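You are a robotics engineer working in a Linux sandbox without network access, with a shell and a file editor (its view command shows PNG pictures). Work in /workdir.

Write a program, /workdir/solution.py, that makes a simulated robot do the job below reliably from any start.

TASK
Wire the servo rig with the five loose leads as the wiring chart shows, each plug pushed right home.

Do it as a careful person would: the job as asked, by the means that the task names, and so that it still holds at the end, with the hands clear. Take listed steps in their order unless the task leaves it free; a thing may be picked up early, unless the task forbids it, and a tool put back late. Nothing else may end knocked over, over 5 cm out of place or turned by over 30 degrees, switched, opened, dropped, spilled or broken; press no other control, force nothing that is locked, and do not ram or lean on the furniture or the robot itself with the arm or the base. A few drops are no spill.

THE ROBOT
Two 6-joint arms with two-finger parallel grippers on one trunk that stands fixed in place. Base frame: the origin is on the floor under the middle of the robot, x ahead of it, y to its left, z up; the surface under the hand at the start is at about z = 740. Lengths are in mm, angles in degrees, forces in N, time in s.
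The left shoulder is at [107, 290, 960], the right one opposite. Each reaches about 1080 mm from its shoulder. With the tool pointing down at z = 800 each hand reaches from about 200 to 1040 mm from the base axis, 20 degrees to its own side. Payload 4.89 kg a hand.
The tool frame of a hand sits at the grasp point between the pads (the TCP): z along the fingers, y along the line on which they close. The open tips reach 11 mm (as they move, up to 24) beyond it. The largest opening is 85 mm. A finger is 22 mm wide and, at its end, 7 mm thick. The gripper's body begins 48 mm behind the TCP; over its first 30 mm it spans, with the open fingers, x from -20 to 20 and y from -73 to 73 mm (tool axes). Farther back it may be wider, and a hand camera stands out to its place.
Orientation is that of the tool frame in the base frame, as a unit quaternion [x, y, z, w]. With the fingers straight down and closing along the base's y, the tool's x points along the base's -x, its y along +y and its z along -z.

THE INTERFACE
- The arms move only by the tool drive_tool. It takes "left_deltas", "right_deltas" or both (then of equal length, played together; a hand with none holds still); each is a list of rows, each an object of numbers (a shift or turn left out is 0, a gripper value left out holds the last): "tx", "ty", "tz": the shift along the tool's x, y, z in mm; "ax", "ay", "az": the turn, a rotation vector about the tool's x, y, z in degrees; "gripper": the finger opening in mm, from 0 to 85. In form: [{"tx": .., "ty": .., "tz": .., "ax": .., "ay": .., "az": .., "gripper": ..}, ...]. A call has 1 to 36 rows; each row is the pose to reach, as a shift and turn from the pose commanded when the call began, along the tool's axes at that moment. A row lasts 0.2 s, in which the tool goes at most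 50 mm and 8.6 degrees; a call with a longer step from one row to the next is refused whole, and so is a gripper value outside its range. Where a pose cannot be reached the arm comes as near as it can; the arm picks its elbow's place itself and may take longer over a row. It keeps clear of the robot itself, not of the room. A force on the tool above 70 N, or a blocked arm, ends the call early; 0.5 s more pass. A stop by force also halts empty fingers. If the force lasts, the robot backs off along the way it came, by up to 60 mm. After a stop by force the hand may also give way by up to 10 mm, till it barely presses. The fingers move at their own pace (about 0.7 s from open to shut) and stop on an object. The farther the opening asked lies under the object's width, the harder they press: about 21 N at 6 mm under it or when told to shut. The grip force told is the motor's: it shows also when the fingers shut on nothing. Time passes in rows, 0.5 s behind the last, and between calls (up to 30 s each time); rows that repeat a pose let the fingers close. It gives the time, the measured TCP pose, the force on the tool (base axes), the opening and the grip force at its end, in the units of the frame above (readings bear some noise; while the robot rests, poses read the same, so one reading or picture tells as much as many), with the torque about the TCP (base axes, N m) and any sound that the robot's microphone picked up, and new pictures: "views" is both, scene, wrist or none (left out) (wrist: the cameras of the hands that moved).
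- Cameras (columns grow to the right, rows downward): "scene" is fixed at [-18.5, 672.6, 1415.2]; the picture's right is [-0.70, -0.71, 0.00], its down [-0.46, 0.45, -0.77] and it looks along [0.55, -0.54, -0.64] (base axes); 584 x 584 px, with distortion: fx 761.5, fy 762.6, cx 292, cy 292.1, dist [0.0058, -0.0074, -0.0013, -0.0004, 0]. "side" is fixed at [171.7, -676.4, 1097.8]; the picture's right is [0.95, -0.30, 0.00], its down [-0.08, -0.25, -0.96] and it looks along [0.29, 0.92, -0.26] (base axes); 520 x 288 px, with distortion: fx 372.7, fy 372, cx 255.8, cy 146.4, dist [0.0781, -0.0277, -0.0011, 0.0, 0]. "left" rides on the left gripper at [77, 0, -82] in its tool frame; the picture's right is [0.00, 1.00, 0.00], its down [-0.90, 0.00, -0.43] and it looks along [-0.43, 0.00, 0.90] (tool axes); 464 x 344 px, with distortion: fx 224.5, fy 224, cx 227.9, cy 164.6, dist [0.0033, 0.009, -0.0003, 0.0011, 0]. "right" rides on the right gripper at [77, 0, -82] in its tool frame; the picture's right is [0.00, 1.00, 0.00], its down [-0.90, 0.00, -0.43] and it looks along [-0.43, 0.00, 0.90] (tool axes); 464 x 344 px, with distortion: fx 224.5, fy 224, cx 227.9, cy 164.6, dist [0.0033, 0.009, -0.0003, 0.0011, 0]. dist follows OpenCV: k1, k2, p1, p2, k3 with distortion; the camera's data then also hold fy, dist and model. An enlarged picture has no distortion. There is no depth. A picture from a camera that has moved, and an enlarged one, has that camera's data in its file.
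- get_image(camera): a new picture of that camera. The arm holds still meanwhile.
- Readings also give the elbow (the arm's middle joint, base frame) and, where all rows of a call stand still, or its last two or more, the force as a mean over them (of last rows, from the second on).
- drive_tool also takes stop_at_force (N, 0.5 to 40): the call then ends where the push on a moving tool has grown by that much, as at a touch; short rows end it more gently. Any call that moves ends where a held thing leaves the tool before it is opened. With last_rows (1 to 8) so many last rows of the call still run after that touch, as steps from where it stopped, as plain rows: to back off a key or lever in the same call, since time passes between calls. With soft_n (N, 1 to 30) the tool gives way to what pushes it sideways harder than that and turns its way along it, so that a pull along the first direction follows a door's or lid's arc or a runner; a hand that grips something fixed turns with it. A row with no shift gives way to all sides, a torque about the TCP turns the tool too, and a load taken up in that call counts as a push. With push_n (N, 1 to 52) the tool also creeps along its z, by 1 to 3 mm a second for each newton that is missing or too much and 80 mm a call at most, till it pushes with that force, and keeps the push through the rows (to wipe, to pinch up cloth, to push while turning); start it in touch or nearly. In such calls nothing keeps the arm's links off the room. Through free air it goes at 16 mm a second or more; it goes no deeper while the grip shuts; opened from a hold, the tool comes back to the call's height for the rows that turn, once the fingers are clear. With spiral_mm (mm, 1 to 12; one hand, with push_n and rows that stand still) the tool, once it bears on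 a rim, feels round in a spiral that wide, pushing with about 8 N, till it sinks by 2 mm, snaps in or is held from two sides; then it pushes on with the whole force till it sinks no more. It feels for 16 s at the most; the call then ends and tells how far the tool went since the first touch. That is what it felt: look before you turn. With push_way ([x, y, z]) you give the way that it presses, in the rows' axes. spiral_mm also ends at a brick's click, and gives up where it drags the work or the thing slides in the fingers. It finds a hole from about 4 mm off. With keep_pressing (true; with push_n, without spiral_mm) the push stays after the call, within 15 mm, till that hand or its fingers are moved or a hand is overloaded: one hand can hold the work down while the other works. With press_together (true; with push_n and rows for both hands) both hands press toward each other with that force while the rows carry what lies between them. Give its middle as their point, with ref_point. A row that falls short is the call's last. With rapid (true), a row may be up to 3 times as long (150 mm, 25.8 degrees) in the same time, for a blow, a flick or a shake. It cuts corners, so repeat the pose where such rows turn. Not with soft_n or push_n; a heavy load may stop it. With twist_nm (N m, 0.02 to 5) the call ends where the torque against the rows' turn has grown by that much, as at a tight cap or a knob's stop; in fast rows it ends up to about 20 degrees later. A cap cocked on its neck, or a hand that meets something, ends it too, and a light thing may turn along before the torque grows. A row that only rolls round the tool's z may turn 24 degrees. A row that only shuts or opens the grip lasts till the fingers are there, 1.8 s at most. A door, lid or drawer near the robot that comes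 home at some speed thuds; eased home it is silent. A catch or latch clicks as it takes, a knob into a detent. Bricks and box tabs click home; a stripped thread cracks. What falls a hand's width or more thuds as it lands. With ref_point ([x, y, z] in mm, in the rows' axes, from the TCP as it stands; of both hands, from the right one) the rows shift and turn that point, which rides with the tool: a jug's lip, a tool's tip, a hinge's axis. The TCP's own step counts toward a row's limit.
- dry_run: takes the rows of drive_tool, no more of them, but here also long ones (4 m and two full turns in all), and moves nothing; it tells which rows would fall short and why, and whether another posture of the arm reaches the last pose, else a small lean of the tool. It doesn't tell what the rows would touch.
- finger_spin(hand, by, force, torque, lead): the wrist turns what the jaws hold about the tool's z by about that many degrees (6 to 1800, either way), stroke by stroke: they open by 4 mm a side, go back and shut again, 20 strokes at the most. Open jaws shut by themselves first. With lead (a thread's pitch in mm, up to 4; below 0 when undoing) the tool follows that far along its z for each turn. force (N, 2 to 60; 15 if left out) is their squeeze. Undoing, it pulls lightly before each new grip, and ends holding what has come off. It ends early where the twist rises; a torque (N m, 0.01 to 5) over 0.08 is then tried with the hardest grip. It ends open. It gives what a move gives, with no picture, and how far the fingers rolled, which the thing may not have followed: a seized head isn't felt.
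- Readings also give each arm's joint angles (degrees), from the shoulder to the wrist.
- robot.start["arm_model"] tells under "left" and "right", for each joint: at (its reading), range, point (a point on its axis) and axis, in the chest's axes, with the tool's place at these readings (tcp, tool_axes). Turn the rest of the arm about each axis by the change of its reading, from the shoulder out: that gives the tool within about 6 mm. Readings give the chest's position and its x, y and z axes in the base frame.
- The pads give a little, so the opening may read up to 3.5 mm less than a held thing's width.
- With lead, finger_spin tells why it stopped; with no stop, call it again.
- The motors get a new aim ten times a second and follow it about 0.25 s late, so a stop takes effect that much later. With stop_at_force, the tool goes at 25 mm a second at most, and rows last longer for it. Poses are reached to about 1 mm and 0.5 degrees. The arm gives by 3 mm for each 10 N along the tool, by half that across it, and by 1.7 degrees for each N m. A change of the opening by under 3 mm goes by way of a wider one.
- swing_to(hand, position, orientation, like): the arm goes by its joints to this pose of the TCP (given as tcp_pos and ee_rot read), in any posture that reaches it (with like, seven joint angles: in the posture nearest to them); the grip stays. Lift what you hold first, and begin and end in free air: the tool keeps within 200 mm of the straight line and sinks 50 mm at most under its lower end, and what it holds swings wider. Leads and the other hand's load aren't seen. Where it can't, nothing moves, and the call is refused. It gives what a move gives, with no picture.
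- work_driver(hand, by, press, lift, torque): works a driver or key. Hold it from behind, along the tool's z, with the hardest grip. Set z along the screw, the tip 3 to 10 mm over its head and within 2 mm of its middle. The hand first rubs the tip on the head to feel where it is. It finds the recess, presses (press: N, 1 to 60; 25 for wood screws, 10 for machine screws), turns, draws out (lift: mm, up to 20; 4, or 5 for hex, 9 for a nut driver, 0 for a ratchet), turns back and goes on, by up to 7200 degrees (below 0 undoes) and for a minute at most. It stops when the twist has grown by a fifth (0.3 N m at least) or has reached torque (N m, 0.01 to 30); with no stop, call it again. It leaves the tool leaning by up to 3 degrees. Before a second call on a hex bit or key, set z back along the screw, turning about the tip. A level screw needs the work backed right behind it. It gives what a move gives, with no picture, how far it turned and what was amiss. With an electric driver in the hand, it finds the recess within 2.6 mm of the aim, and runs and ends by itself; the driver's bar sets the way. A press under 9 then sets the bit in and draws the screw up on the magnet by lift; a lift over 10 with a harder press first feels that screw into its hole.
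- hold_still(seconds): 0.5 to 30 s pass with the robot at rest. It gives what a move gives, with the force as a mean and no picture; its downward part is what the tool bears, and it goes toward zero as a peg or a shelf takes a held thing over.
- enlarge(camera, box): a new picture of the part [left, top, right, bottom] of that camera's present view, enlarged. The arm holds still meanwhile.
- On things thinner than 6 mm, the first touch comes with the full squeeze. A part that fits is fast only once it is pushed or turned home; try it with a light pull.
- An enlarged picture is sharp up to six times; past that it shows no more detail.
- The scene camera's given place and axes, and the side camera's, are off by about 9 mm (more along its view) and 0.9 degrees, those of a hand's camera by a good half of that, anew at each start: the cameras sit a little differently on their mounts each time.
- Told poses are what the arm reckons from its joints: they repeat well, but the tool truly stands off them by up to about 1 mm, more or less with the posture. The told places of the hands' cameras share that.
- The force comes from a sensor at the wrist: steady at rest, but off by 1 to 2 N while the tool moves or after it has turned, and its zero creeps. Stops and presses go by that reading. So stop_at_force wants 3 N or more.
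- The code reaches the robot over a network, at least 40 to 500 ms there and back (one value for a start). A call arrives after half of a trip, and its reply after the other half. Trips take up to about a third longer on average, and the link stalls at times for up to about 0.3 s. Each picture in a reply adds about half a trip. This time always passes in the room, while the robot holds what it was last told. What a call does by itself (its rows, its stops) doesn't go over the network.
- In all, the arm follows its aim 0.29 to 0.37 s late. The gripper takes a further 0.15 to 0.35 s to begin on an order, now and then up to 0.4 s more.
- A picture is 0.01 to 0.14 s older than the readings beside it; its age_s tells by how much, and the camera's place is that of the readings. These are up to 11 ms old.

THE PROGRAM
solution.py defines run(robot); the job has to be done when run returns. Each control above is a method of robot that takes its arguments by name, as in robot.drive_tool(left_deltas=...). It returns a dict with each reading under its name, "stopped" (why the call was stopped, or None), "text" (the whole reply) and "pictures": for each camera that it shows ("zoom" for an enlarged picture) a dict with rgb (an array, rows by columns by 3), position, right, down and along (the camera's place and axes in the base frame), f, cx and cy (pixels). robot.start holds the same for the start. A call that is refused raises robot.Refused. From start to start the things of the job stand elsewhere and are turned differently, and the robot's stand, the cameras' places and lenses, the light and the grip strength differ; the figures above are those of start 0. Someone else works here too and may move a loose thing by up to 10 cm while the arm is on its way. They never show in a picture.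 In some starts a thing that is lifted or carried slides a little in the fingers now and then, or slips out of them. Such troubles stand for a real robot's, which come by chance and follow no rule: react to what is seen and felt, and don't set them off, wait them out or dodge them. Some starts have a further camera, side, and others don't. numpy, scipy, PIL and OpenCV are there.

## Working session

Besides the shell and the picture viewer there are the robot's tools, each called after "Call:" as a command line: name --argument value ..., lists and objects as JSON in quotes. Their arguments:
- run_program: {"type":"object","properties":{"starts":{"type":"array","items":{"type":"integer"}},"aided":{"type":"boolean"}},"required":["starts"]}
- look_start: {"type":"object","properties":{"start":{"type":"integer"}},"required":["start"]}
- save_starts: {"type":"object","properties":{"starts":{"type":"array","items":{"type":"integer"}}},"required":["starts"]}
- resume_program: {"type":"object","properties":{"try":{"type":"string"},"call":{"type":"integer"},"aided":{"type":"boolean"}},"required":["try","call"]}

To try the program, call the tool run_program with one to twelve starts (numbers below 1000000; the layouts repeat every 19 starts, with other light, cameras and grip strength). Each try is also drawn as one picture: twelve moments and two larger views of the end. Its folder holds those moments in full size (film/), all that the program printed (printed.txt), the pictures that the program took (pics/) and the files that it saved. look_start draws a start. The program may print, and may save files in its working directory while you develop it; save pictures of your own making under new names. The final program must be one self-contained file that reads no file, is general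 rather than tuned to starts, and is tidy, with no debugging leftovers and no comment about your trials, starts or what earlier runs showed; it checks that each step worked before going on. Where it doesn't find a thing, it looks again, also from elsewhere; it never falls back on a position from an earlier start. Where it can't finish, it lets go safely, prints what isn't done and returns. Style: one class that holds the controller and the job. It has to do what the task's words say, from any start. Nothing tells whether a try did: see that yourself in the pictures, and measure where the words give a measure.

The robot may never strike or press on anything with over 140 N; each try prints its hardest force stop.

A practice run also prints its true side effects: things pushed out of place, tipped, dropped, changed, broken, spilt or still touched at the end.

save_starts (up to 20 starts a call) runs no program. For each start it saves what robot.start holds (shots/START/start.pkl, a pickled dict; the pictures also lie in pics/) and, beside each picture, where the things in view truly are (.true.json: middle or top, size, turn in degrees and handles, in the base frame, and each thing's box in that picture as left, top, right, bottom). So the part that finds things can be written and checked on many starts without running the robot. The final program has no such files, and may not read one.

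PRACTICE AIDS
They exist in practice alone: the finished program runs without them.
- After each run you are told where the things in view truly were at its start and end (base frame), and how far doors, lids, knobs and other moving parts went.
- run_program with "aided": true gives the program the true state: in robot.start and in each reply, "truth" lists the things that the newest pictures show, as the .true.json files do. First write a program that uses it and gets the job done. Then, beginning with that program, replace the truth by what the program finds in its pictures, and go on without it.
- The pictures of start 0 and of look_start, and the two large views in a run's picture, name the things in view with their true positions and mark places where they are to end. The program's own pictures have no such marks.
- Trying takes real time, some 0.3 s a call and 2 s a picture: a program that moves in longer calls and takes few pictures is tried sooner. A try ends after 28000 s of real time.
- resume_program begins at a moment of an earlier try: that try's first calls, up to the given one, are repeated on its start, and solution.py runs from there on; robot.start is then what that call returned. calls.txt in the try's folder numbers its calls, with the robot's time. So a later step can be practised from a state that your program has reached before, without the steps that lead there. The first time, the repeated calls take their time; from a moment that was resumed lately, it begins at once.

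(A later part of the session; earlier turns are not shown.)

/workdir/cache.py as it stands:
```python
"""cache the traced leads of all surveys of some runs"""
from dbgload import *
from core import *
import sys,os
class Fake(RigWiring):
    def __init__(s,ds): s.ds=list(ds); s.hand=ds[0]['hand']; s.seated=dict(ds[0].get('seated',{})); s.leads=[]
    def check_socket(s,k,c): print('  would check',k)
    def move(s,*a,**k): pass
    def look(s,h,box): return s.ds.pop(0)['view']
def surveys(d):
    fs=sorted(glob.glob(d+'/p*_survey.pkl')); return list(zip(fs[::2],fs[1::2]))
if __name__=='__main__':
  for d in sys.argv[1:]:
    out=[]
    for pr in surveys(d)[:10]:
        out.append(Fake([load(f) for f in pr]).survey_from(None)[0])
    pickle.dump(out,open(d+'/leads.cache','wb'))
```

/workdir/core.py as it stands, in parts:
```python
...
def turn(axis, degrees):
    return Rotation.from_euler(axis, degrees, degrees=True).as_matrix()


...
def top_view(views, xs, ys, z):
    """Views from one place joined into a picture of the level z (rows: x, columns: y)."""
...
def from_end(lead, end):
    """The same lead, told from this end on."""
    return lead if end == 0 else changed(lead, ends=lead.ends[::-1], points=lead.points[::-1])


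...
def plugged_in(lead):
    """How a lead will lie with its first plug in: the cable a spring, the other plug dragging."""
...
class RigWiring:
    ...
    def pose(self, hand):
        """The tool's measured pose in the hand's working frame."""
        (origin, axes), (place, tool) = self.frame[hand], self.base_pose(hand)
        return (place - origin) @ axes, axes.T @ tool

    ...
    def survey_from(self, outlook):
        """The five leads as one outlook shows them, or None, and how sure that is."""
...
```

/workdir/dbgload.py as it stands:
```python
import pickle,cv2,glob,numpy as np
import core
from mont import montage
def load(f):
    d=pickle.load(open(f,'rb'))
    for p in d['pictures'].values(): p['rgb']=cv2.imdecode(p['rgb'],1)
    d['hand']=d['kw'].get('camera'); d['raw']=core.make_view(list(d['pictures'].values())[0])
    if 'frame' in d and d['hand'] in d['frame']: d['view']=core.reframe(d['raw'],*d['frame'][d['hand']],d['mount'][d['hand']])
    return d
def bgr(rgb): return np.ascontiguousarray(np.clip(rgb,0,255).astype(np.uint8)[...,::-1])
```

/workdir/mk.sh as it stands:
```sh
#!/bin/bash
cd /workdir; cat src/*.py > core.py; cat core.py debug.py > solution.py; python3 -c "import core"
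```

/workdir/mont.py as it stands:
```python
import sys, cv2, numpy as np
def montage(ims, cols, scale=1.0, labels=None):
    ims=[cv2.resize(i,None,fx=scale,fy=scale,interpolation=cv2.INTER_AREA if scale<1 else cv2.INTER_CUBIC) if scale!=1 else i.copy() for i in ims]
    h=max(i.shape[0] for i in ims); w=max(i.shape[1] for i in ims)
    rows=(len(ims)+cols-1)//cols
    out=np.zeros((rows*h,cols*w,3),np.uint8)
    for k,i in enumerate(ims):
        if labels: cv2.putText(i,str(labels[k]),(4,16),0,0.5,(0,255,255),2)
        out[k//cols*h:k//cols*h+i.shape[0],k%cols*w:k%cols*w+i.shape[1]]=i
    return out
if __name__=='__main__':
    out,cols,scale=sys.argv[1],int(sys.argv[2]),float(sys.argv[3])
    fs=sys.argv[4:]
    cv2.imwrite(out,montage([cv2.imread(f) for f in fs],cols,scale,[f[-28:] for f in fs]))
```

Call:
run_program --starts '[10,11,12,13,14,15,16,17,18]' --aided true

```text
start 10: the program ran to its end; ended at 33 s after 23 calls; force stops 0; side effects: none; picture: runs/012_start10/film.png
truly, at the start (base frame, mm): yellow lead middle [462.0, 91.0, 748.0]; yellow plug middle [526.0, 191.0, 747.0], turned -59.0 degrees; yellow plug middle [582.0, 96.0, 747.0], turned -59.0 degrees; red lead middle [399.0, 359.0, 743.0]; red plug middle [494.0, 389.0, 747.0], turned -93.0 degrees; red plug middle [491.0, 319.0, 747.0], turned -93.0 degrees; blue lead middle [363.0, 101.0, 743.0]; blue plug middle [447.0, 154.0, 747.0], turned -78.0 degrees; blue plug middle [461.0, 86.0, 747.0], turned -78.0 degrees; blue lead middle [444.0, -148.0, 743.0]; blue plug middle [520.0, -84.0, 747.0], turned -71.0 degrees; blue plug middle [543.0, -150.0, 747.0], turned -71.0 degrees; blue lead middle [449.0, -295.0, 743.0]; blue plug middle [506.0, -214.0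, 747.0], turned -56.0 degrees; blue plug middle [546.0, -272.0, 747.0], turned -56.0 degrees; rig stop button middle [648.0, 385.0, 813.0], slid to -0.0 (shut 0.0, open 5.0)
truly, at the end (base frame, mm): yellow lead middle [462.0, 91.0, 748.0]; yellow plug middle [526.0, 191.0, 747.0], turned -59.0 degrees; yellow plug middle [582.0, 96.0, 747.0], turned -59.0 degrees; red lead middle [399.0, 359.0, 743.0]; red plug middle [494.0, 389.0, 747.0], turned -93.0 degrees; red plug middle [491.0, 319.0, 747.0], turned -93.0 degrees; blue lead middle [363.0, 101.0, 743.0]; blue plug middle [447.0, 154.0, 747.0], turned -78.0 degrees; blue plug middle [461.0, 86.0, 747.0], turned -78.0 degrees; blue lead middle [444.0, -148.0, 743.0]; blue plug middle [520.0, -84.0, 747.0], turned -71.0 degrees; blue plug middle [543.0, -150.0, 747.0], turned -71.0 degrees; blue lead middle [449.0, -295.0, 743.0]; blue plug middle [506.0, -214.0, 747.0], turned -56.0 degrees; blue plug middle [546.0, -272.0, 747.0], turned -56.0 degrees; rig stop button middle [648.0, 385.0, 813.0], slid to -0.0 (shut 0.0, open 5.0)
truly, parts that move: rig stop button slides from 0 (shut) to 5 (open) mm: -0 at the start, -0 to -0 on the way, -0 at the end
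True [614.  43. 740.  -0.] 62

start 11: the program ran to its end; ended at 28 s after 23 calls; force stops 0; side effects: none; picture: runs/012_start11/film.png
truly, at the start (base frame, mm): yellow lead middle [354.0, 139.0, 743.0]; yellow plug middle [455.0, 206.0, 747.0], turned -84.0 degrees; yellow plug middle [468.0, 96.0, 747.0], turned -84.0 degrees; red lead middle [305.0, 258.0, 743.0]; red plug middle [388.0, 315.0, 747.0], turned -76.0 degrees; red plug middle [405.0, 246.0, 747.0], turned -76.0 degrees; blue lead middle [300.0, -60.0, 743.0]; blue plug middle [356.0, 22.0, 747.0], turned -55.0 degrees; blue plug middle [396.0, -36.0, 747.0], turned -55.0 degrees; blue lead middle [381.0, -98.0, 743.0]; blue plug middle [480.0, -72.0, 747.0], turned -105.0 degrees; blue plug middle [461.0, -139.0, 747.0], turned -105.0 degrees; blue lead middle [275.0, -203.0, 743.0]; blue plug middle [368.0, -168.0, 747.0], turned -90.0 degrees; blue plug middle [368.0, -238.0, 747.0], turned -90.0 degrees; rig stop button middle [548.0, 335.0, 813.0], slid to -0.0 (shut 0.0, open 5.0)
truly, at the end (base frame, mm): yellow lead middle [354.0, 139.0, 743.0]; yellow plug middle [455.0, 206.0, 747.0], turned -84.0 degrees; yellow plug middle [468.0, 96.0, 747.0], turned -84.0 degrees; red lead middle [305.0, 258.0, 743.0]; red plug middle [388.0, 315.0, 747.0], turned -76.0 degrees; red plug middle [405.0, 246.0, 747.0], turned -76.0 degrees; blue lead middle [300.0, -60.0, 743.0]; blue plug middle [356.0, 22.0, 747.0], turned -55.0 degrees; blue plug middle [396.0, -36.0, 747.0], turned -55.0 degrees; blue lead middle [381.0, -98.0, 743.0]; blue plug middle [480.0, -72.0, 747.0], turned -105.0 degrees; blue plug middle [461.0, -139.0, 747.0], turned -105.0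 degrees; blue lead middle [275.0, -203.0, 743.0]; blue plug middle [368.0, -168.0, 747.0], turned -90.0 degrees; blue plug middle [368.0, -238.0, 747.0], turned -90.0 degrees; rig stop button middle [548.0, 335.0, 813.0], slid to -0.0 (shut 0.0, open 5.0)
truly, parts that move: rig stop button slides from 0 (shut) to 5 (open) mm: -0 at the start, -0 to -0 on the way, -0 at the end
True [512.  -3. 740.   1.] 63

start 12: the program ran to its end; ended at 32 s after 27 calls; force stops 0; side effects: none; picture: runs/012_start12/film.png
truly, at the start (base frame, mm): yellow lead middle [299.0, 125.0, 744.0]; yellow plug middle [418.0, 149.0, 747.0], turned -106.0 degrees; yellow plug middle [389.0, 43.0, 747.0], turned -106.0 degrees; red lead middle [351.0, 197.0, 743.0]; red plug middle [414.0, 274.0, 747.0], turned -60.0 degrees; red plug middle [449.0, 213.0, 747.0], turned -60.0 degrees; blue lead middle [289.0, -45.0, 743.0]; blue plug middle [378.0, -1.0, 747.0], turned -85.0 degrees; blue plug middle [385.0, -71.0, 747.0], turned -85.0 degrees; blue lead middle [286.0, -221.0, 744.0]; blue plug middle [376.0, -179.0, 747.0], turned -86.0 degrees; blue plug middle [382.0, -249.0, 747.0], turned -86.0 degrees; blue lead middle [327.0, -255.0, 743.0]; blue plug middle [418.0, -216.0, 747.0], turned -87.0 degrees; blue plug middle [422.0, -285.0, 747.0], turned -87.0 degrees; pliers middle [789.0, -377.0, 748.0], turned -12.0 degrees
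truly, at the end (base frame, mm): yellow lead middle [299.0, 125.0, 744.0]; yellow plug middle [418.0, 149.0, 747.0], turned -106.0 degrees; yellow plug middle [389.0, 43.0, 747.0], turned -106.0 degrees; red lead middle [351.0, 197.0, 743.0]; red plug middle [414.0, 274.0, 747.0], turned -60.0 degrees; red plug middle [449.0, 213.0, 747.0], turned -60.0 degrees; blue lead middle [289.0, -45.0, 743.0]; blue plug middle [378.0, -1.0, 747.0], turned -85.0 degrees; blue plug middle [385.0, -71.0, 747.0], turned -85.0 degrees; blue lead middle [286.0, -221.0, 744.0]; blue plug middle [376.0, -179.0, 747.0], turned -86.0 degrees; blue plug middle [382.0, -249.0, 747.0], turned -86.0 degrees; blue lead middle [327.0, -255.0, 743.0]; blue plug middle [418.0, -216.0, 747.0], turned -87.0 degrees; blue plug middle [422.0, -285.0, 747.0], turned -87.0 degrees; rig stop button middle [548.0, 285.0, 813.0], slid to -0.0 (shut 0.0, open 5.0)
truly, parts that move: rig stop button slides from 0 (shut) to 5 (open) mm: -0 at the start, -0 to -0 on the way, -0 at the end
True [510. -48. 740.  -1.] 57

start 13: the program ran to its end; ended at 27 s after 23 calls; force stops 0; side effects: none; picture: runs/012_start13/film.png
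truly, at the start (base frame, mm): yellow lead middle [310.0, 115.0, 744.0]; yellow plug middle [411.0, 183.0, 747.0], turned -84.0 degrees; yellow plug middle [424.0, 73.0, 747.0], turned -83.0 degrees; red lead middle [360.0, 314.0, 743.0]; red plug middle [451.0, 356.0, 747.0], turned -86.0 degrees; red plug middle [456.0, 286.0, 747.0], turned -86.0 degrees; blue lead middle [358.0, 44.0, 743.0]; blue plug middle [456.0, 27.0, 747.0], turned -120.0 degrees; blue plug middle [420.0, -33.0, 747.0], turned -120.0 degrees; blue lead middle [327.0, -157.0, 743.0]; blue plug middle [414.0, -109.0, 747.0], turned -82.0 degrees; blue plug middle [424.0, -179.0, 747.0], turned -82.0 degrees; blue lead middle [314.0, -306.0, 743.0]; blue plug middle [387.0, -239.0, 747.0], turned -68.0 degrees; blue plug middle [413.0, -303.0, 747.0], turned -68.0 degrees; rig stop button middle [548.0, 335.0, 813.0], slid to -0.0 (shut 0.0, open 5.0)
truly, at the end (base frame, mm): yellow lead middle [310.0, 115.0, 744.0]; yellow plug middle [411.0, 183.0, 747.0], turned -84.0 degrees; yellow plug middle [424.0, 73.0, 747.0], turned -83.0 degrees; red lead middle [360.0, 314.0, 743.0]; red plug middle [451.0, 356.0, 747.0], turned -86.0 degrees; red plug middle [456.0, 286.0, 747.0], turned -86.0 degrees; blue lead middle [358.0, 44.0, 743.0]; blue plug middle [456.0, 27.0, 747.0], turned -120.0 degrees; blue plug middle [420.0, -33.0, 747.0], turned -120.0 degrees; blue lead middle [327.0, -157.0, 743.0]; blue plug middle [414.0, -109.0, 747.0], turned -82.0 degrees; blue plug middle [424.0, -179.0, 747.0], turned -82.0 degrees; blue lead middle [314.0, -306.0, 743.0]; blue plug middle [387.0, -239.0, 747.0], turned -68.0 degrees; blue plug middle [413.0, -303.0, 747.0], turned -68.0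 degrees; rig stop button middle [548.0, 335.0, 813.0], slid to -0.0 (shut 0.0, open 5.0)
truly, parts that move: rig stop button slides from 0 (shut) to 5 (open) mm: -0 at the start, -0 to -0 on the way, -0 at the end
True [509.  -2. 740.   0.] 57

start 14: the program ran to its end; ended at 32 s after 23 calls; force stops 0; side effects: none; picture: runs/012_start14/film.png
truly, at the start (base frame, mm): yellow lead middle [466.0, 113.0, 743.0]; yellow plug middle [556.0, 194.0, 747.0], turned -75.0 degrees; yellow plug middle [584.0, 88.0, 747.0], turned -75.0 degrees; red lead middle [422.0, 293.0, 743.0]; red plug middle [519.0, 316.0, 747.0], turned -98.0 degrees; red plug middle [510.0, 246.0, 747.0], turned -98.0 degrees; blue lead middle [382.0, -55.0, 743.0]; blue plug middle [479.0, -32.0, 747.0], turned -97.0 degrees; blue plug middle [470.0, -102.0, 747.0], turned -97.0 degrees; blue lead middle [461.0, -228.0, 743.0]; blue plug middle [551.0, -193.0, 747.0], turned -85.0 degrees; blue plug middle [557.0, -263.0, 747.0], turned -85.0 degrees; blue lead middle [327.0, -332.0, 743.0]; blue plug middle [400.0, -264.0, 747.0], turned -68.0 degrees; blue plug middle [426.0, -328.0, 747.0], turned -68.0 degrees; rig stop button middle [648.0, 285.0, 813.0], slid to -0.0 (shut 0.0, open 5.0)
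truly, at the end (base frame, mm): yellow lead middle [466.0, 113.0, 743.0]; yellow plug middle [556.0, 194.0, 747.0], turned -75.0 degrees; yellow plug middle [584.0, 88.0, 747.0], turned -75.0 degrees; red lead middle [422.0, 293.0, 743.0]; red plug middle [519.0, 316.0, 747.0], turned -98.0 degrees; red plug middle [510.0, 246.0, 747.0], turned -98.0 degrees; blue lead middle [382.0, -55.0, 743.0]; blue plug middle [479.0, -32.0, 747.0], turned -97.0 degrees; blue plug middle [470.0, -102.0, 747.0], turned -97.0 degrees; blue lead middle [461.0, -228.0, 743.0]; blue plug middle [551.0, -193.0, 747.0], turned -85.0 degrees; blue plug middle [557.0, -263.0, 747.0], turned -85.0 degrees; blue lead middle [327.0, -332.0, 743.0]; blue plug middle [400.0, -264.0, 747.0], turned -68.0 degrees; blue plug middle [426.0, -328.0, 747.0], turned -68.0 degrees; rig stop button middle [648.0, 285.0, 813.0], slid to -0.0 (shut 0.0, open 5.0)
truly, parts that move: rig stop button slides from 0 (shut) to 5 (open) mm: -0 at the start, -0 to -0 on the way, -0 at the end
True [613. -52. 740.   1.] 62

start 15: the program ran to its end; ended at 28 s after 23 calls; force stops 0; side effects: none; picture: runs/012_start15/film.png
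truly, at the start (base frame, mm): yellow lead middle [333.0, 120.0, 744.0]; yellow plug middle [435.0, 189.0, 747.0], turned -82.0 degrees; yellow plug middle [445.0, 77.0, 747.0], turned -84.0 degrees; red lead middle [379.0, 226.0, 743.0]; red plug middle [435.0, 308.0, 747.0], turned -55.0 degrees; red plug middle [476.0, 251.0, 747.0], turned -55.0 degrees; blue lead middle [354.0, -12.0, 743.0]; blue plug middle [445.0, 29.0, 747.0], turned -86.0 degrees; blue plug middle [450.0, -40.0, 747.0], turned -86.0 degrees; blue lead middle [381.0, -177.0, 743.0]; blue plug middle [469.0, -131.0, 747.0], turned -83.0 degrees; blue plug middle [478.0, -200.0, 747.0], turned -82.0 degrees; blue lead middle [310.0, -339.0, 743.0]; blue plug middle [387.0, -275.0, 747.0], turned -71.0 degrees; blue plug middle [410.0, -342.0, 747.0], turned -71.0 degrees; rig stop button middle [548.0, 335.0, 813.0], slid to -0.0 (shut 0.0, open 5.0)
truly, at the end (base frame, mm): yellow lead middle [333.0, 120.0, 744.0]; yellow plug middle [435.0, 189.0, 747.0], turned -82.0 degrees; yellow plug middle [445.0, 77.0, 747.0], turned -84.0 degrees; red lead middle [379.0, 226.0, 743.0]; red plug middle [435.0, 308.0, 747.0], turned -55.0 degrees; red plug middle [476.0, 251.0, 747.0], turned -55.0 degrees; blue lead middle [354.0, -12.0, 743.0]; blue plug middle [445.0, 29.0, 747.0], turned -86.0 degrees; blue plug middle [450.0, -40.0, 747.0], turned -86.0 degrees; blue lead middle [381.0, -177.0, 743.0]; blue plug middle [469.0, -131.0, 747.0], turned -83.0 degrees; blue plug middle [478.0, -200.0, 747.0], turned -82.0 degrees; blue lead middle [310.0, -339.0, 743.0]; blue plug middle [387.0, -275.0, 747.0], turned -71.0 degrees; blue plug middle [410.0, -342.0, 747.0], turned -71.0 degrees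; rig stop button middle [548.0, 335.0, 813.0], slid to -0.0 (shut 0.0, open 5.0)
truly, parts that move: rig stop button slides from 0 (shut) to 5 (open) mm: -0 at the start, -0 to -0 on the way, -0 at the end
True [508.   0. 740.  -1.] 53

start 16: the program ran to its end; ended at 29 s after 23 calls; force stops 0; side effects: none; picture: runs/012_start16/film.png
truly, at the start (base frame, mm): yellow lead middle [348.0, 106.0, 744.0]; yellow plug middle [448.0, 182.0, 747.0], turned -85.0 degrees; yellow plug middle [458.0, 72.0, 747.0], turned -85.0 degrees; red lead middle [356.0, 362.0, 743.0]; red plug middle [449.0, 399.0, 747.0], turned -89.0 degrees; red plug middle [451.0, 329.0, 747.0], turned -89.0 degrees; blue lead middle [252.0, 128.0, 743.0]; blue plug middle [340.0, 174.0, 747.0], turned -83.0 degrees; blue plug middle [349.0, 105.0, 747.0], turned -83.0 degrees; blue lead middle [231.0, -103.0, 743.0]; blue plug middle [298.0, -30.0, 747.0], turned -63.0 degrees; blue plug middle [330.0, -93.0, 747.0], turned -63.0 degrees; blue lead middle [244.0, -221.0, 743.0]; blue plug middle [334.0, -179.0, 747.0], turned -85.0 degrees; blue plug middle [340.0, -248.0, 747.0], turned -85.0 degrees; rig stop button middle [548.0, 385.0, 813.0], slid to -0.0 (shut 0.0, open 5.0)
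truly, at the end (base frame, mm): yellow lead middle [348.0, 106.0, 744.0]; yellow plug middle [448.0, 182.0, 747.0], turned -85.0 degrees; yellow plug middle [458.0, 72.0, 747.0], turned -85.0 degrees; red lead middle [356.0, 362.0, 743.0]; red plug middle [449.0, 399.0, 747.0], turned -89.0 degrees; red plug middle [451.0, 329.0, 747.0], turned -89.0 degrees; blue lead middle [252.0, 128.0, 743.0]; blue plug middle [340.0, 174.0, 747.0], turned -83.0 degrees; blue plug middle [349.0, 105.0, 747.0], turned -83.0 degrees; blue lead middle [231.0, -103.0, 743.0]; blue plug middle [298.0, -30.0, 747.0], turned -63.0 degrees; blue plug middle [330.0, -93.0, 747.0], turned -63.0 degrees; blue lead middle [244.0, -221.0, 743.0]; blue plug middle [334.0, -179.0, 747.0], turned -85.0 degrees; blue plug middle [340.0, -248.0, 747.0], turned -85.0 degrees; rig stop button middle [548.0, 385.0, 813.0], slid to -0.0 (shut 0.0, open 5.0)
truly, parts that move: rig stop button slides from 0 (shut) to 5 (open) mm: -0 at the start, -0 to -0 on the way, -0 at the end
True [510.  50. 740.   1.] 65

start 17: the program ran to its end; ended at 32 s after 23 calls; force stops 0; side effects: none; picture: runs/012_start17/film.png
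truly, at the start (base frame, mm): yellow lead middle [355.0, 161.0, 743.0]; yellow plug middle [470.0, 197.0, 747.0], turned -99.0 degrees; yellow plug middle [452.0, 89.0, 747.0], turned -99.0 degrees; red lead middle [371.0, 272.0, 743.0]; red plug middle [438.0, 346.0, 747.0], turned -62.0 degrees; red plug middle [470.0, 284.0, 747.0], turned -62.0 degrees; blue lead middle [345.0, -57.0, 743.0]; blue plug middle [395.0, 29.0, 747.0], turned -51.0 degrees; blue plug middle [439.0, -26.0, 747.0], turned -51.0 degrees; blue lead middle [295.0, -212.0, 743.0]; blue plug middle [363.0, -139.0, 747.0], turned -64.0 degrees; blue plug middle [394.0, -202.0, 747.0], turned -64.0 degrees; blue lead middle [295.0, -299.0, 743.0]; blue plug middle [387.0, -263.0, 747.0], turned -89.0 degrees; blue plug middle [388.0, -333.0, 747.0], turned -89.0 degrees; rig stop button middle [548.0, 335.0, 813.0], slid to -0.0 (shut 0.0, open 5.0)
truly, at the end (base frame, mm): yellow lead middle [355.0, 161.0, 743.0]; yellow plug middle [470.0, 197.0, 747.0], turned -99.0 degrees; yellow plug middle [452.0, 89.0, 747.0], turned -99.0 degrees; red lead middle [371.0, 272.0, 743.0]; red plug middle [438.0, 346.0, 747.0], turned -62.0 degrees; red plug middle [470.0, 284.0, 747.0], turned -62.0 degrees; blue lead middle [345.0, -57.0, 743.0]; blue plug middle [395.0, 29.0, 747.0], turned -51.0 degrees; blue plug middle [439.0, -26.0, 747.0], turned -51.0 degrees; blue lead middle [295.0, -212.0, 743.0]; blue plug middle [363.0, -139.0, 747.0], turned -64.0 degrees; blue plug middle [394.0, -202.0, 747.0], turned -64.0 degrees; blue lead middle [295.0, -299.0, 743.0]; blue plug middle [387.0, -263.0, 747.0], turned -89.0 degrees; blue plug middle [388.0, -333.0, 747.0], turned -89.0 degrees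; rig stop button middle [548.0, 335.0, 813.0], slid to -0.0 (shut 0.0, open 5.0)
truly, parts that move: rig stop button slides from 0 (shut) to 5 (open) mm: -0 at the start, -0 to -0 on the way, -0 at the end
True [513.  -2. 740.   1.] 18

start 18: the program ran to its end; ended at 30 s after 23 calls; force stops 0; side effects: none; picture: runs/012_start18/film.png
truly, at the start (base frame, mm): yellow lead middle [351.0, 156.0, 743.0]; yellow plug middle [463.0, 202.0, 747.0], turned -94.0 degrees; yellow plug middle [454.0, 93.0, 747.0], turned -94.0 degrees; red lead middle [326.0, 342.0, 743.0]; red plug middle [426.0, 342.0, 747.0], turned -111.0 degrees; red plug middle [402.0, 276.0, 747.0], turned -111.0 degrees; blue lead middle [380.0, -23.0, 743.0]; blue plug middle [464.0, 29.0, 747.0], turned -79.0 degrees; blue plug middle [478.0, -40.0, 747.0], turned -79.0 degrees; blue lead middle [364.0, -156.0, 743.0]; blue plug middle [449.0, -103.0, 747.0], turned -78.0 degrees; blue plug middle [462.0, -171.0, 747.0], turned -78.0 degrees; blue lead middle [331.0, -314.0, 743.0]; blue plug middle [422.0, -273.0, 747.0], turned -87.0 degrees; blue plug middle [426.0, -343.0, 747.0], turned -87.0 degrees; rig stop button middle [548.0, 335.0, 813.0], slid to -0.0 (shut 0.0, open 5.0)
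truly, at the end (base frame, mm): yellow lead middle [351.0, 156.0, 743.0]; yellow plug middle [463.0, 202.0, 747.0], turned -94.0 degrees; yellow plug middle [454.0, 93.0, 747.0], turned -94.0 degrees; red lead middle [326.0, 342.0, 743.0]; red plug middle [426.0, 342.0, 747.0], turned -111.0 degrees; red plug middle [402.0, 276.0, 747.0], turned -111.0 degrees; blue lead middle [380.0, -23.0, 743.0]; blue plug middle [464.0, 29.0, 747.0], turned -79.0 degrees; blue plug middle [478.0, -40.0, 747.0], turned -79.0 degrees; blue lead middle [364.0, -156.0, 743.0]; blue plug middle [449.0, -103.0, 747.0], turned -78.0 degrees; blue plug middle [462.0, -171.0, 747.0], turned -78.0 degrees; blue lead middle [331.0, -314.0, 743.0]; blue plug middle [422.0, -273.0, 747.0], turned -87.0 degrees; blue plug middle [426.0, -343.0, 747.0], turned -87.0 degrees; rig stop button middle [548.0, 335.0, 813.0], slid to -0.0 (shut 0.0, open 5.0)
truly, parts that move: rig stop button slides from 0 (shut) to 5 (open) mm: -0 at the start, -0 to -0 on the way, -0 at the end
True [515.   5. 740.   0.] 64
```

```bash
cd /workdir && cat > t8.py <<'E'
from dbgload import *
from core import *
R=[f'runs/011_start{s}' for s in range(10)]+[f'runs/012_start{s}' for s in range(10,19)]
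ims=[bgr(load(sorted(glob.glob(r+'/p*_chart.pkl'))[0])['raw'].rgb) for r in R]
print(ims[0].shape)
cv2.imwrite('v/b.png',montage(ims,4,0.88,list(range(19))))
ims=[]
for r in R:
    ds=[load(f) for f in sorted(glob.glob(r+'/p*_survey.pkl'))]
    top=top_view([x['view'] for x in ds],np.arange(-380,50.),np.arange(-440,440.),4.0)
    ims.append(bgr(top.rgb)[::-1,::-1])
cv2.imwrite('v/a.png',montage(ims,4,0.47,list(range(19))))
E
python3 t8.py
```

```text
(348, 464, 3)
```

View /workdir/v/b.png

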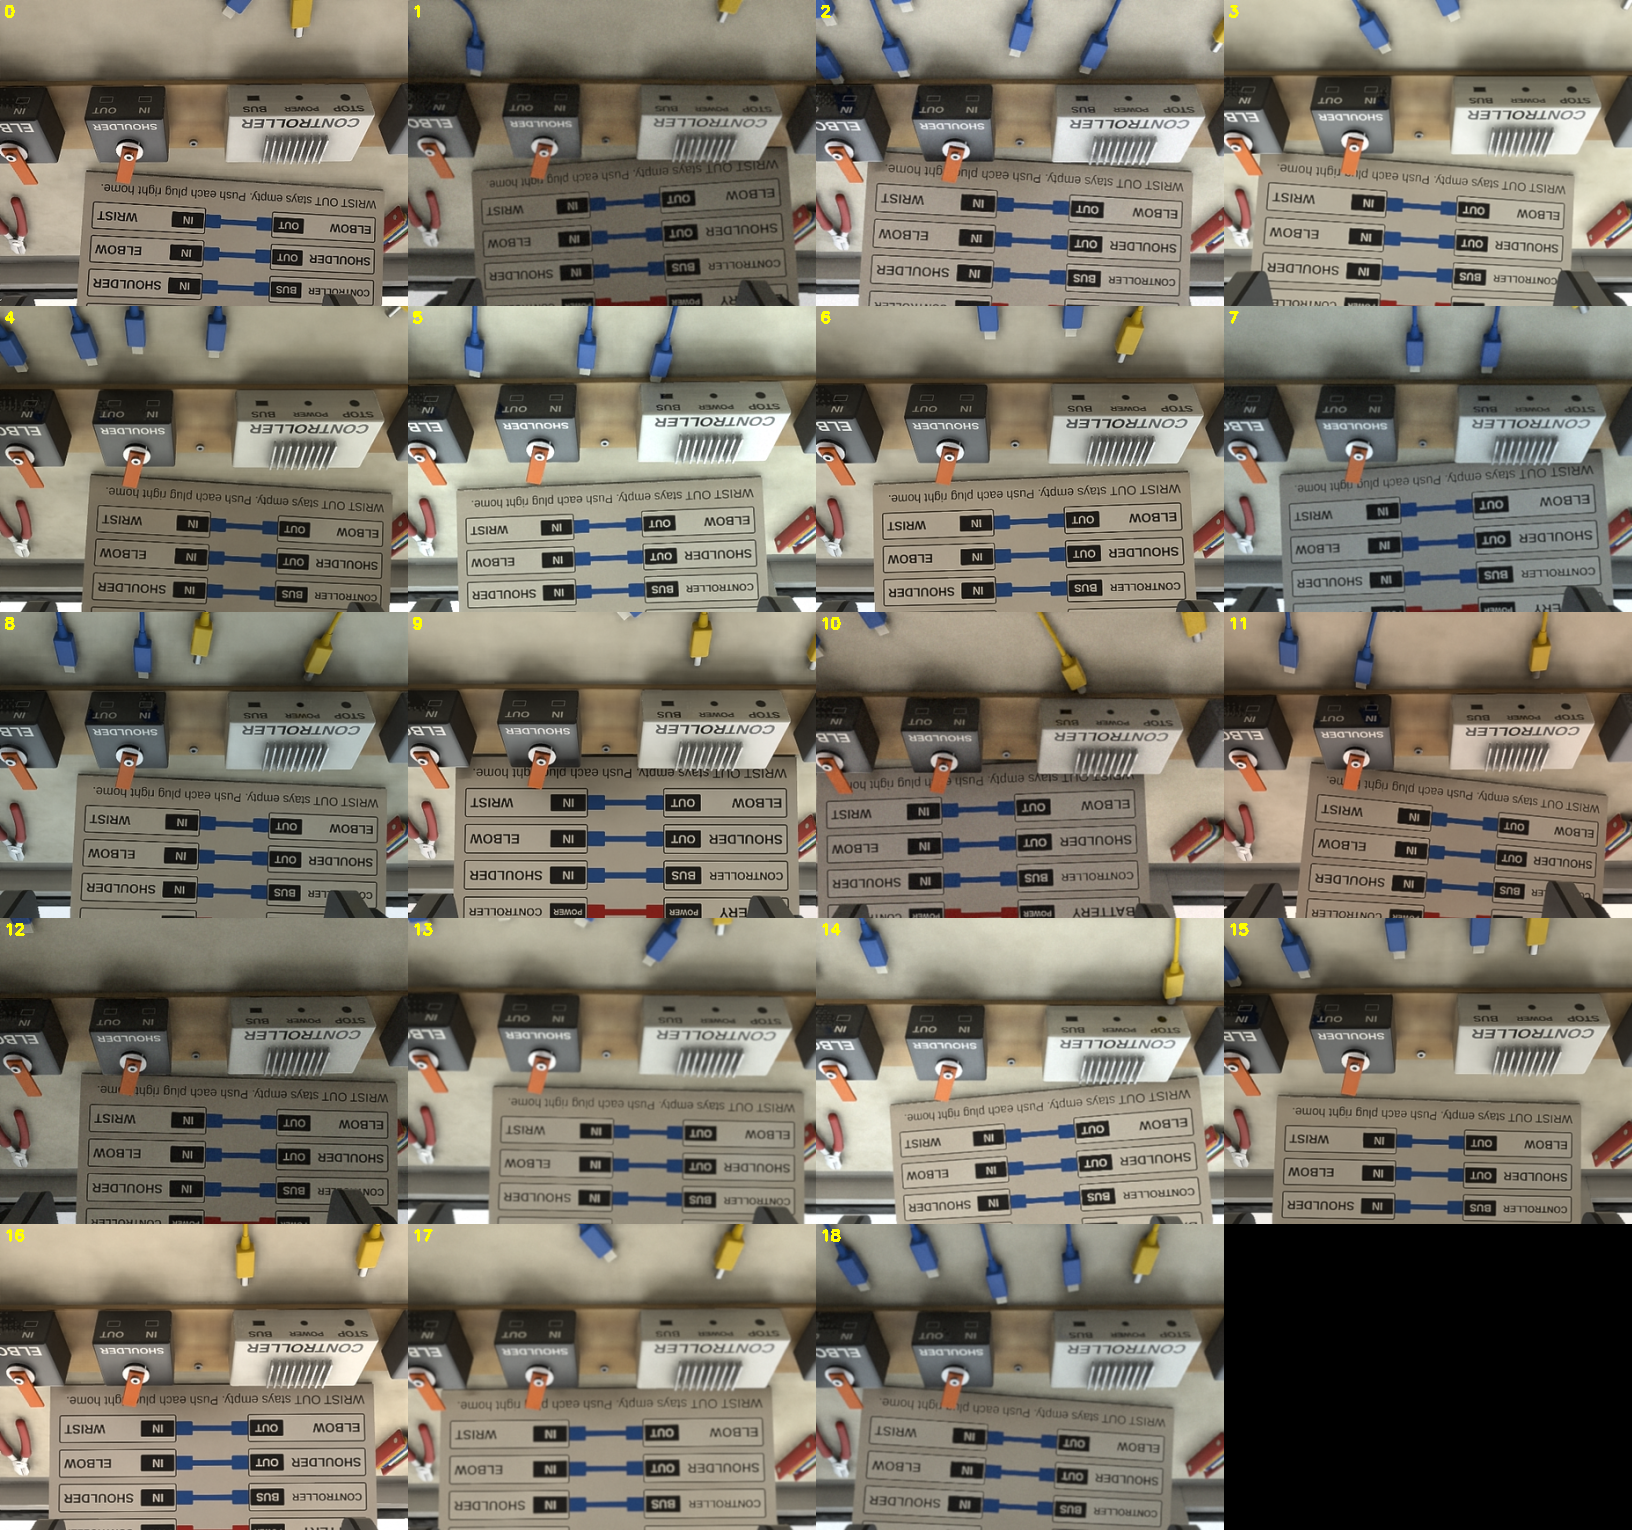

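View /workdir/v/a.png

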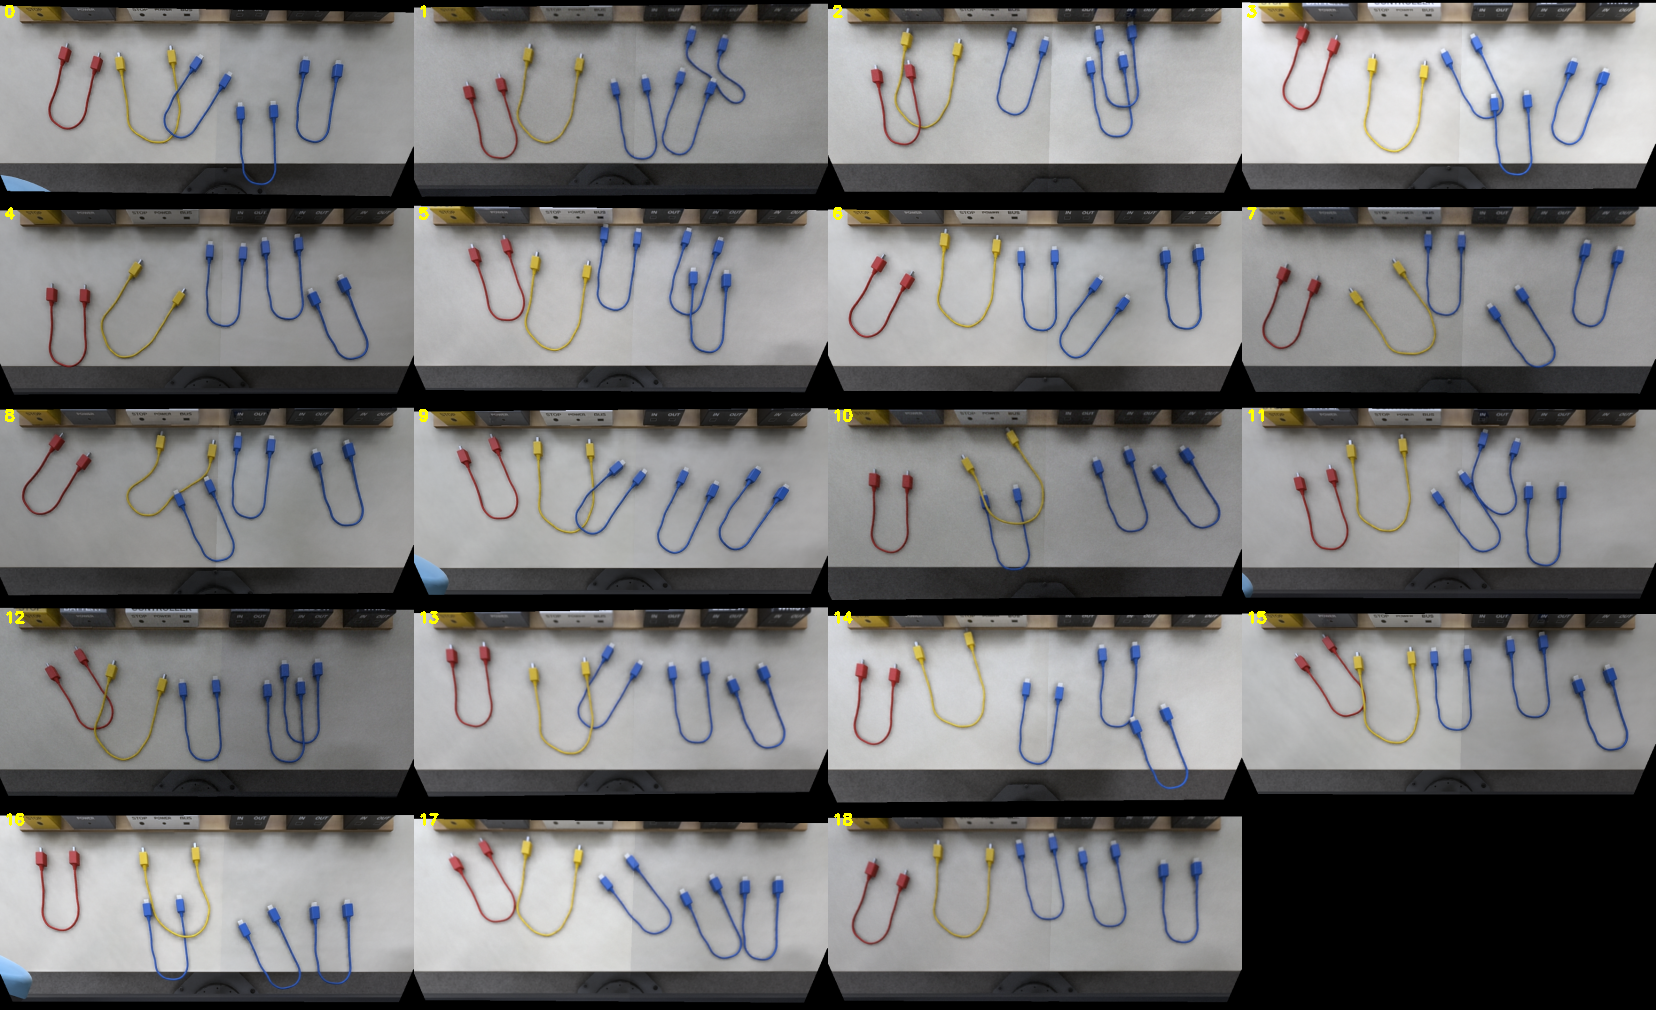

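```bash
cd /workdir && ./mk.sh && grep -E "ranked|grip|plug_in|draw|unplug" runs/010_start0/printed.txt | sed 's/np.float64//g' | tail -16; cat > t9.py <<'E'
from cache import *
import core
np.set_printoptions(suppress=True,precision=1)
def draw(im,lead,S,col):
    P=lambda p:(np.c_[440-p[:,1],50-p[:,0]]*S).round().astype(np.int32)
    cv2.polylines(im,[P(lead.points)],False,col,1,cv2.LINE_AA)
    for e in lead.ends:
        c=e.pose[:2]+np.array([[13,8],[13,-8],[-13,-8],[-23,0],[-13,8]])@turn('z',e.pose[3])[:2,:2].T
        cv2.polylines(im,[P(c)],True,col,1,cv2.LINE_AA)
def picture(ds,S=1):
    top=top_view([x['view'] for x in ds],np.arange(-330,50.,1/S),np.arange(-440,440.,1/S),4.0)
    return bgr(top.rgb[::-1,::-1])
if __name__=='__main__':
    ims=[]
    for arg in sys.argv[1:]:
        d,k=arg.split(':'); ds=[load(f) for f in surveys(d)[int(k)]]
        L=Fake(ds).survey_from(None)[0]; im=picture(ds,1.5)
        for l in L:
            for e in (0,1):
                if l.ends[e].socket is None: draw(im,plugged_in(from_end(l,e)),1.5,(0,160,0))
        ims.append(im)
    cv2.imwrite('v/a.png',montage(ims,1))
E
python3 t9.py runs/010_start0:8 runs/010_start5:4
```

```text
  grip CONTROLLER STOP 3 2.0 28 room 13.6 snag 2.0
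245 plug_in CONTROLLER STOP [-74.  73.   7.   7.   0.]
  ranked [((10.6), 'SHOULDER IN'), ((11.0), 'CONTROLLER POWER'), ((15.4), 'STOP')]
  grip SHOULDER IN 3 2.0 28 room 30.5 snag 0.0
290 plug_in SHOULDER IN [-124.  -39.    7.  -22.    0.]
  ranked [((9.4), 'CONTROLLER BUS'), ((10.0), 'CONTROLLER POWER'), ((15.4), 'STOP')]
  grip CONTROLLER BUS 3 2.0 28 room 30.9 snag 0.0
324 plug_in CONTROLLER BUS [-81.  24.   7.  29.   0.]
  ranked [((10.0), 'CONTROLLER POWER'), ((16.0), 'STOP'), ((18.9), 'BATTERY POWER')]
  grip CONTROLLER POWER 3 2.0 28 room 12.1 snag 0.0
373 plug_in CONTROLLER POWER [-87. 232.   7. -16.   0.]
  ranked [((7.3), 'STOP'), ((8.6), 'BATTERY POWER')]
  grip STOP 3 2.0 28 room 17.8 snag 2.4
408 plug_in STOP [-88. 184.   7.  -0.   0.]
  ranked [((19.4), 'BATTERY POWER')]
  grip BATTERY POWER 3 2.0 28 room -11.5 snag 9.4
```

View /workdir/v/a.png

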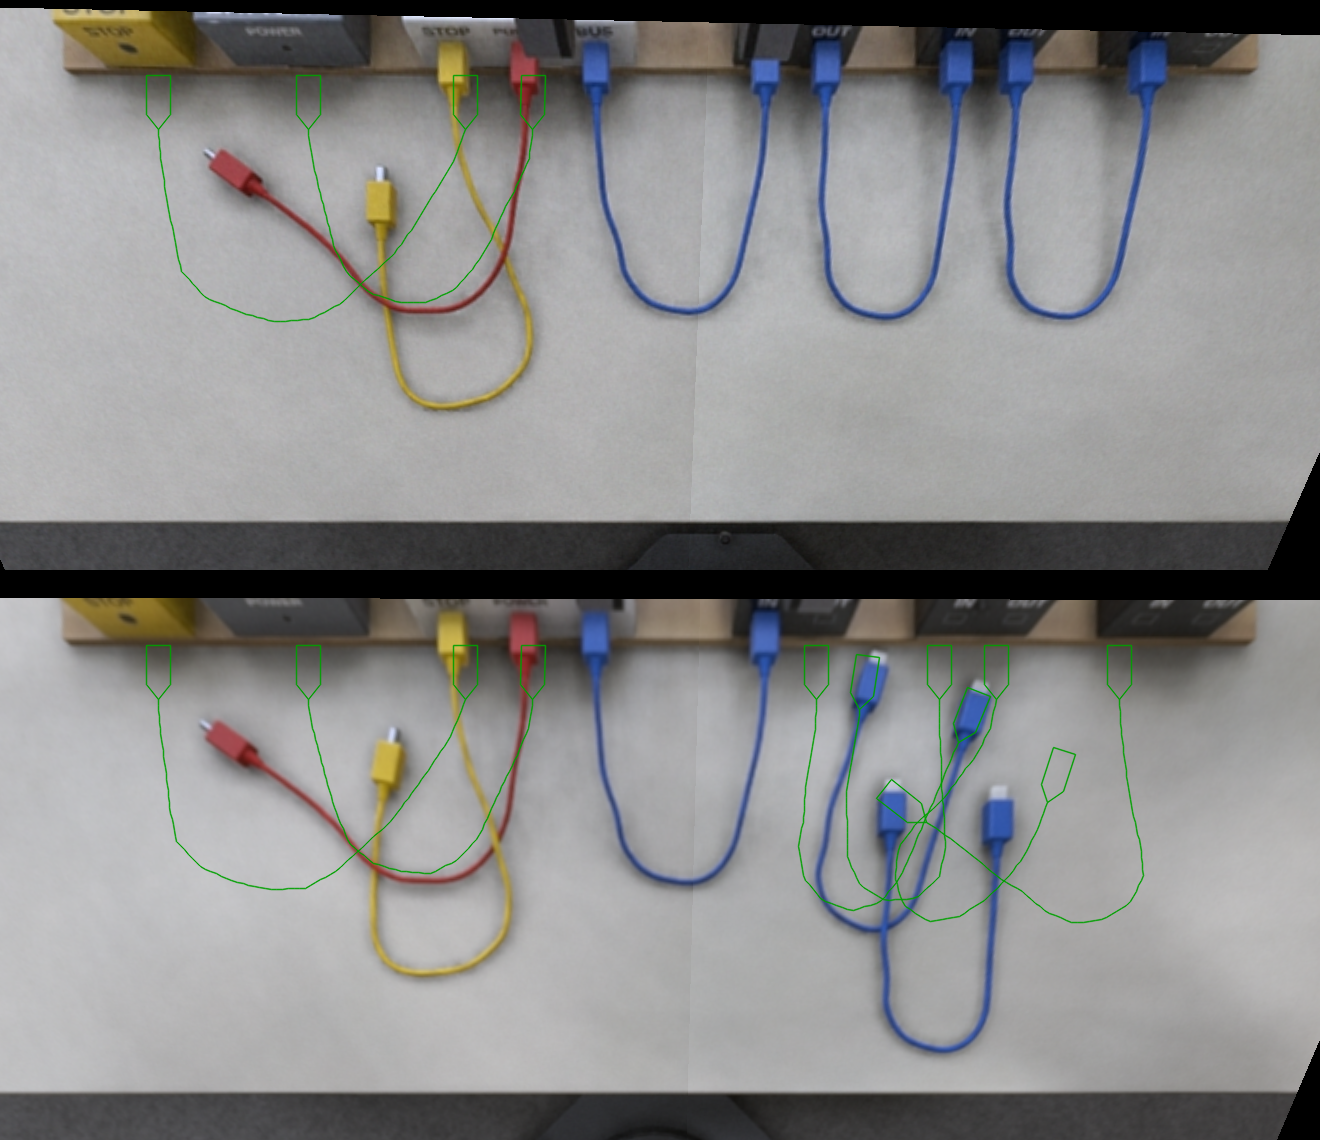

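```bash
cd /workdir && cat fitm.py; ls runs/*/leads.cache; for s in 0 2 5 10 12 16; do ls runs/010_start$s/p*_survey.pkl | wc -l; done
```

```text
from dbgload import *
import core; from core import *
import sys
np.set_printoptions(suppress=True,precision=1)
cases=[]
for d in sys.argv[1:]:
    S=pickle.load(open(d+'/leads.cache','rb'))
    for A,B in zip(S,S[1:]):
        if not A or not B: continue
        sa={e.socket for l in A for e in l.ends}; new=[(l,k) for l in B for k,e in enumerate(l.ends) if e.socket not in sa]
        if len(new)!=1: continue
        lb=from_end(*new[0]); g=lb.ends[0].socket
        c=[from_end(l,k) for l in A for k,e in enumerate(l.ends) if e.goal==g]
        cases.append((c[0],lb))
def err(v,show=False):
    core.MODEL[:]=v; E=[]
    for a,b in cases:
        p=plugged_in(a); e=distances(resample(b.points,30),p.points).min(1)
        dp=p.ends[1].pose-b.ends[1].pose
        E.append(np.sqrt((e**2).mean()+0.5*(dp[:2]**2).sum()+0.05*wrap(dp[3])**2))
        if show: print(a.ends[0].goal,'cable',round(e.max()),'partner moved',(b.ends[1].pose-a.ends[1].pose)[[0,1,3]],'err',dp[[0,1,3]])
    return np.mean(E)
from scipy.optimize import minimize
print(len(cases),err([0.5,10,12,60]))
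r=minimize(lambda x:err([x[0],10,np.exp(x[1]),np.exp(x[2])]),[0.5,np.log(12),np.log(60)],method='Nelder-Mead',options=dict(maxfev=120))
v=[r.x[0],10,*np.exp(r.x[1:])]; print(v,err(v,True))
runs/008_start1/leads.cache
runs/008_start3/leads.cache
20
24
18
36
24
106
```

```bash
cd /workdir && cat > cache2.py <<'E'
"""cache the traced leads of the first survey of each cycle (until the first trouble)"""
from cache import *
import io,contextlib
for d in sys.argv[1:]:
    out=[]; prev=[]
    for pr in surveys(d)[:13]:
        j=Fake([load(f) for f in pr]); j.leads=prev
        with contextlib.redirect_stdout(io.StringIO()):
            L,su=j.survey_from(None)
        out.append(L if su>12 else None); prev=L or prev
    pickle.dump(out,open(d+'/leads.cache','wb'))
    print(d,[None if L is None else sum(e.socket is not None for l in L for e in l.ends) for L in out])
E
(time python3 cache2.py runs/010_start{0,2,5} runs/011_start*) 2>&1 | tail -20 & (python3 cache2.py runs/010_start{10,12,16} runs/012_start* ) | tail -20; wait
```

```text
runs/010_start0 [0, 1, 2, 3, 4, 5, 6, 7, 8, 9]
runs/010_start2 [0, 1, 2, 3, 4, 5, 6, 7, 7, 8, 9, 10]
runs/010_start5 [0, 1, 2, 3, 4, None, None, None, None]
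runs/011_start0 [0]
runs/011_start1 [0]
runs/011_start2 [0]
runs/011_start3 [0]
runs/011_start4 [0]
runs/011_start5 [0]
runs/011_start6 [0]
runs/011_start7 [0]
runs/011_start8 [0]
runs/011_start9 [0]

real	4m12.797s
user	4m0.381s
sys	0m8.171s
runs/010_start10 [0, 1, 2, 3, 4, 5, 6, 6, 7, 7, 8, 9, None]
runs/010_start12 [0, 1, 2, 3, 4, 5, 6, 7, 8, 9, 9, 10]
runs/010_start16 [0, 1, 2, 3, 4, 5, 6, 7, 8, None, None, None, None]
runs/012_start10 [0]
runs/012_start11 [0]
runs/012_start12 [0]
runs/012_start13 [0]
runs/012_start14 [0]
runs/012_start15 [0]
runs/012_start16 [0]
runs/012_start17 [0]
runs/012_start18 [0]
```

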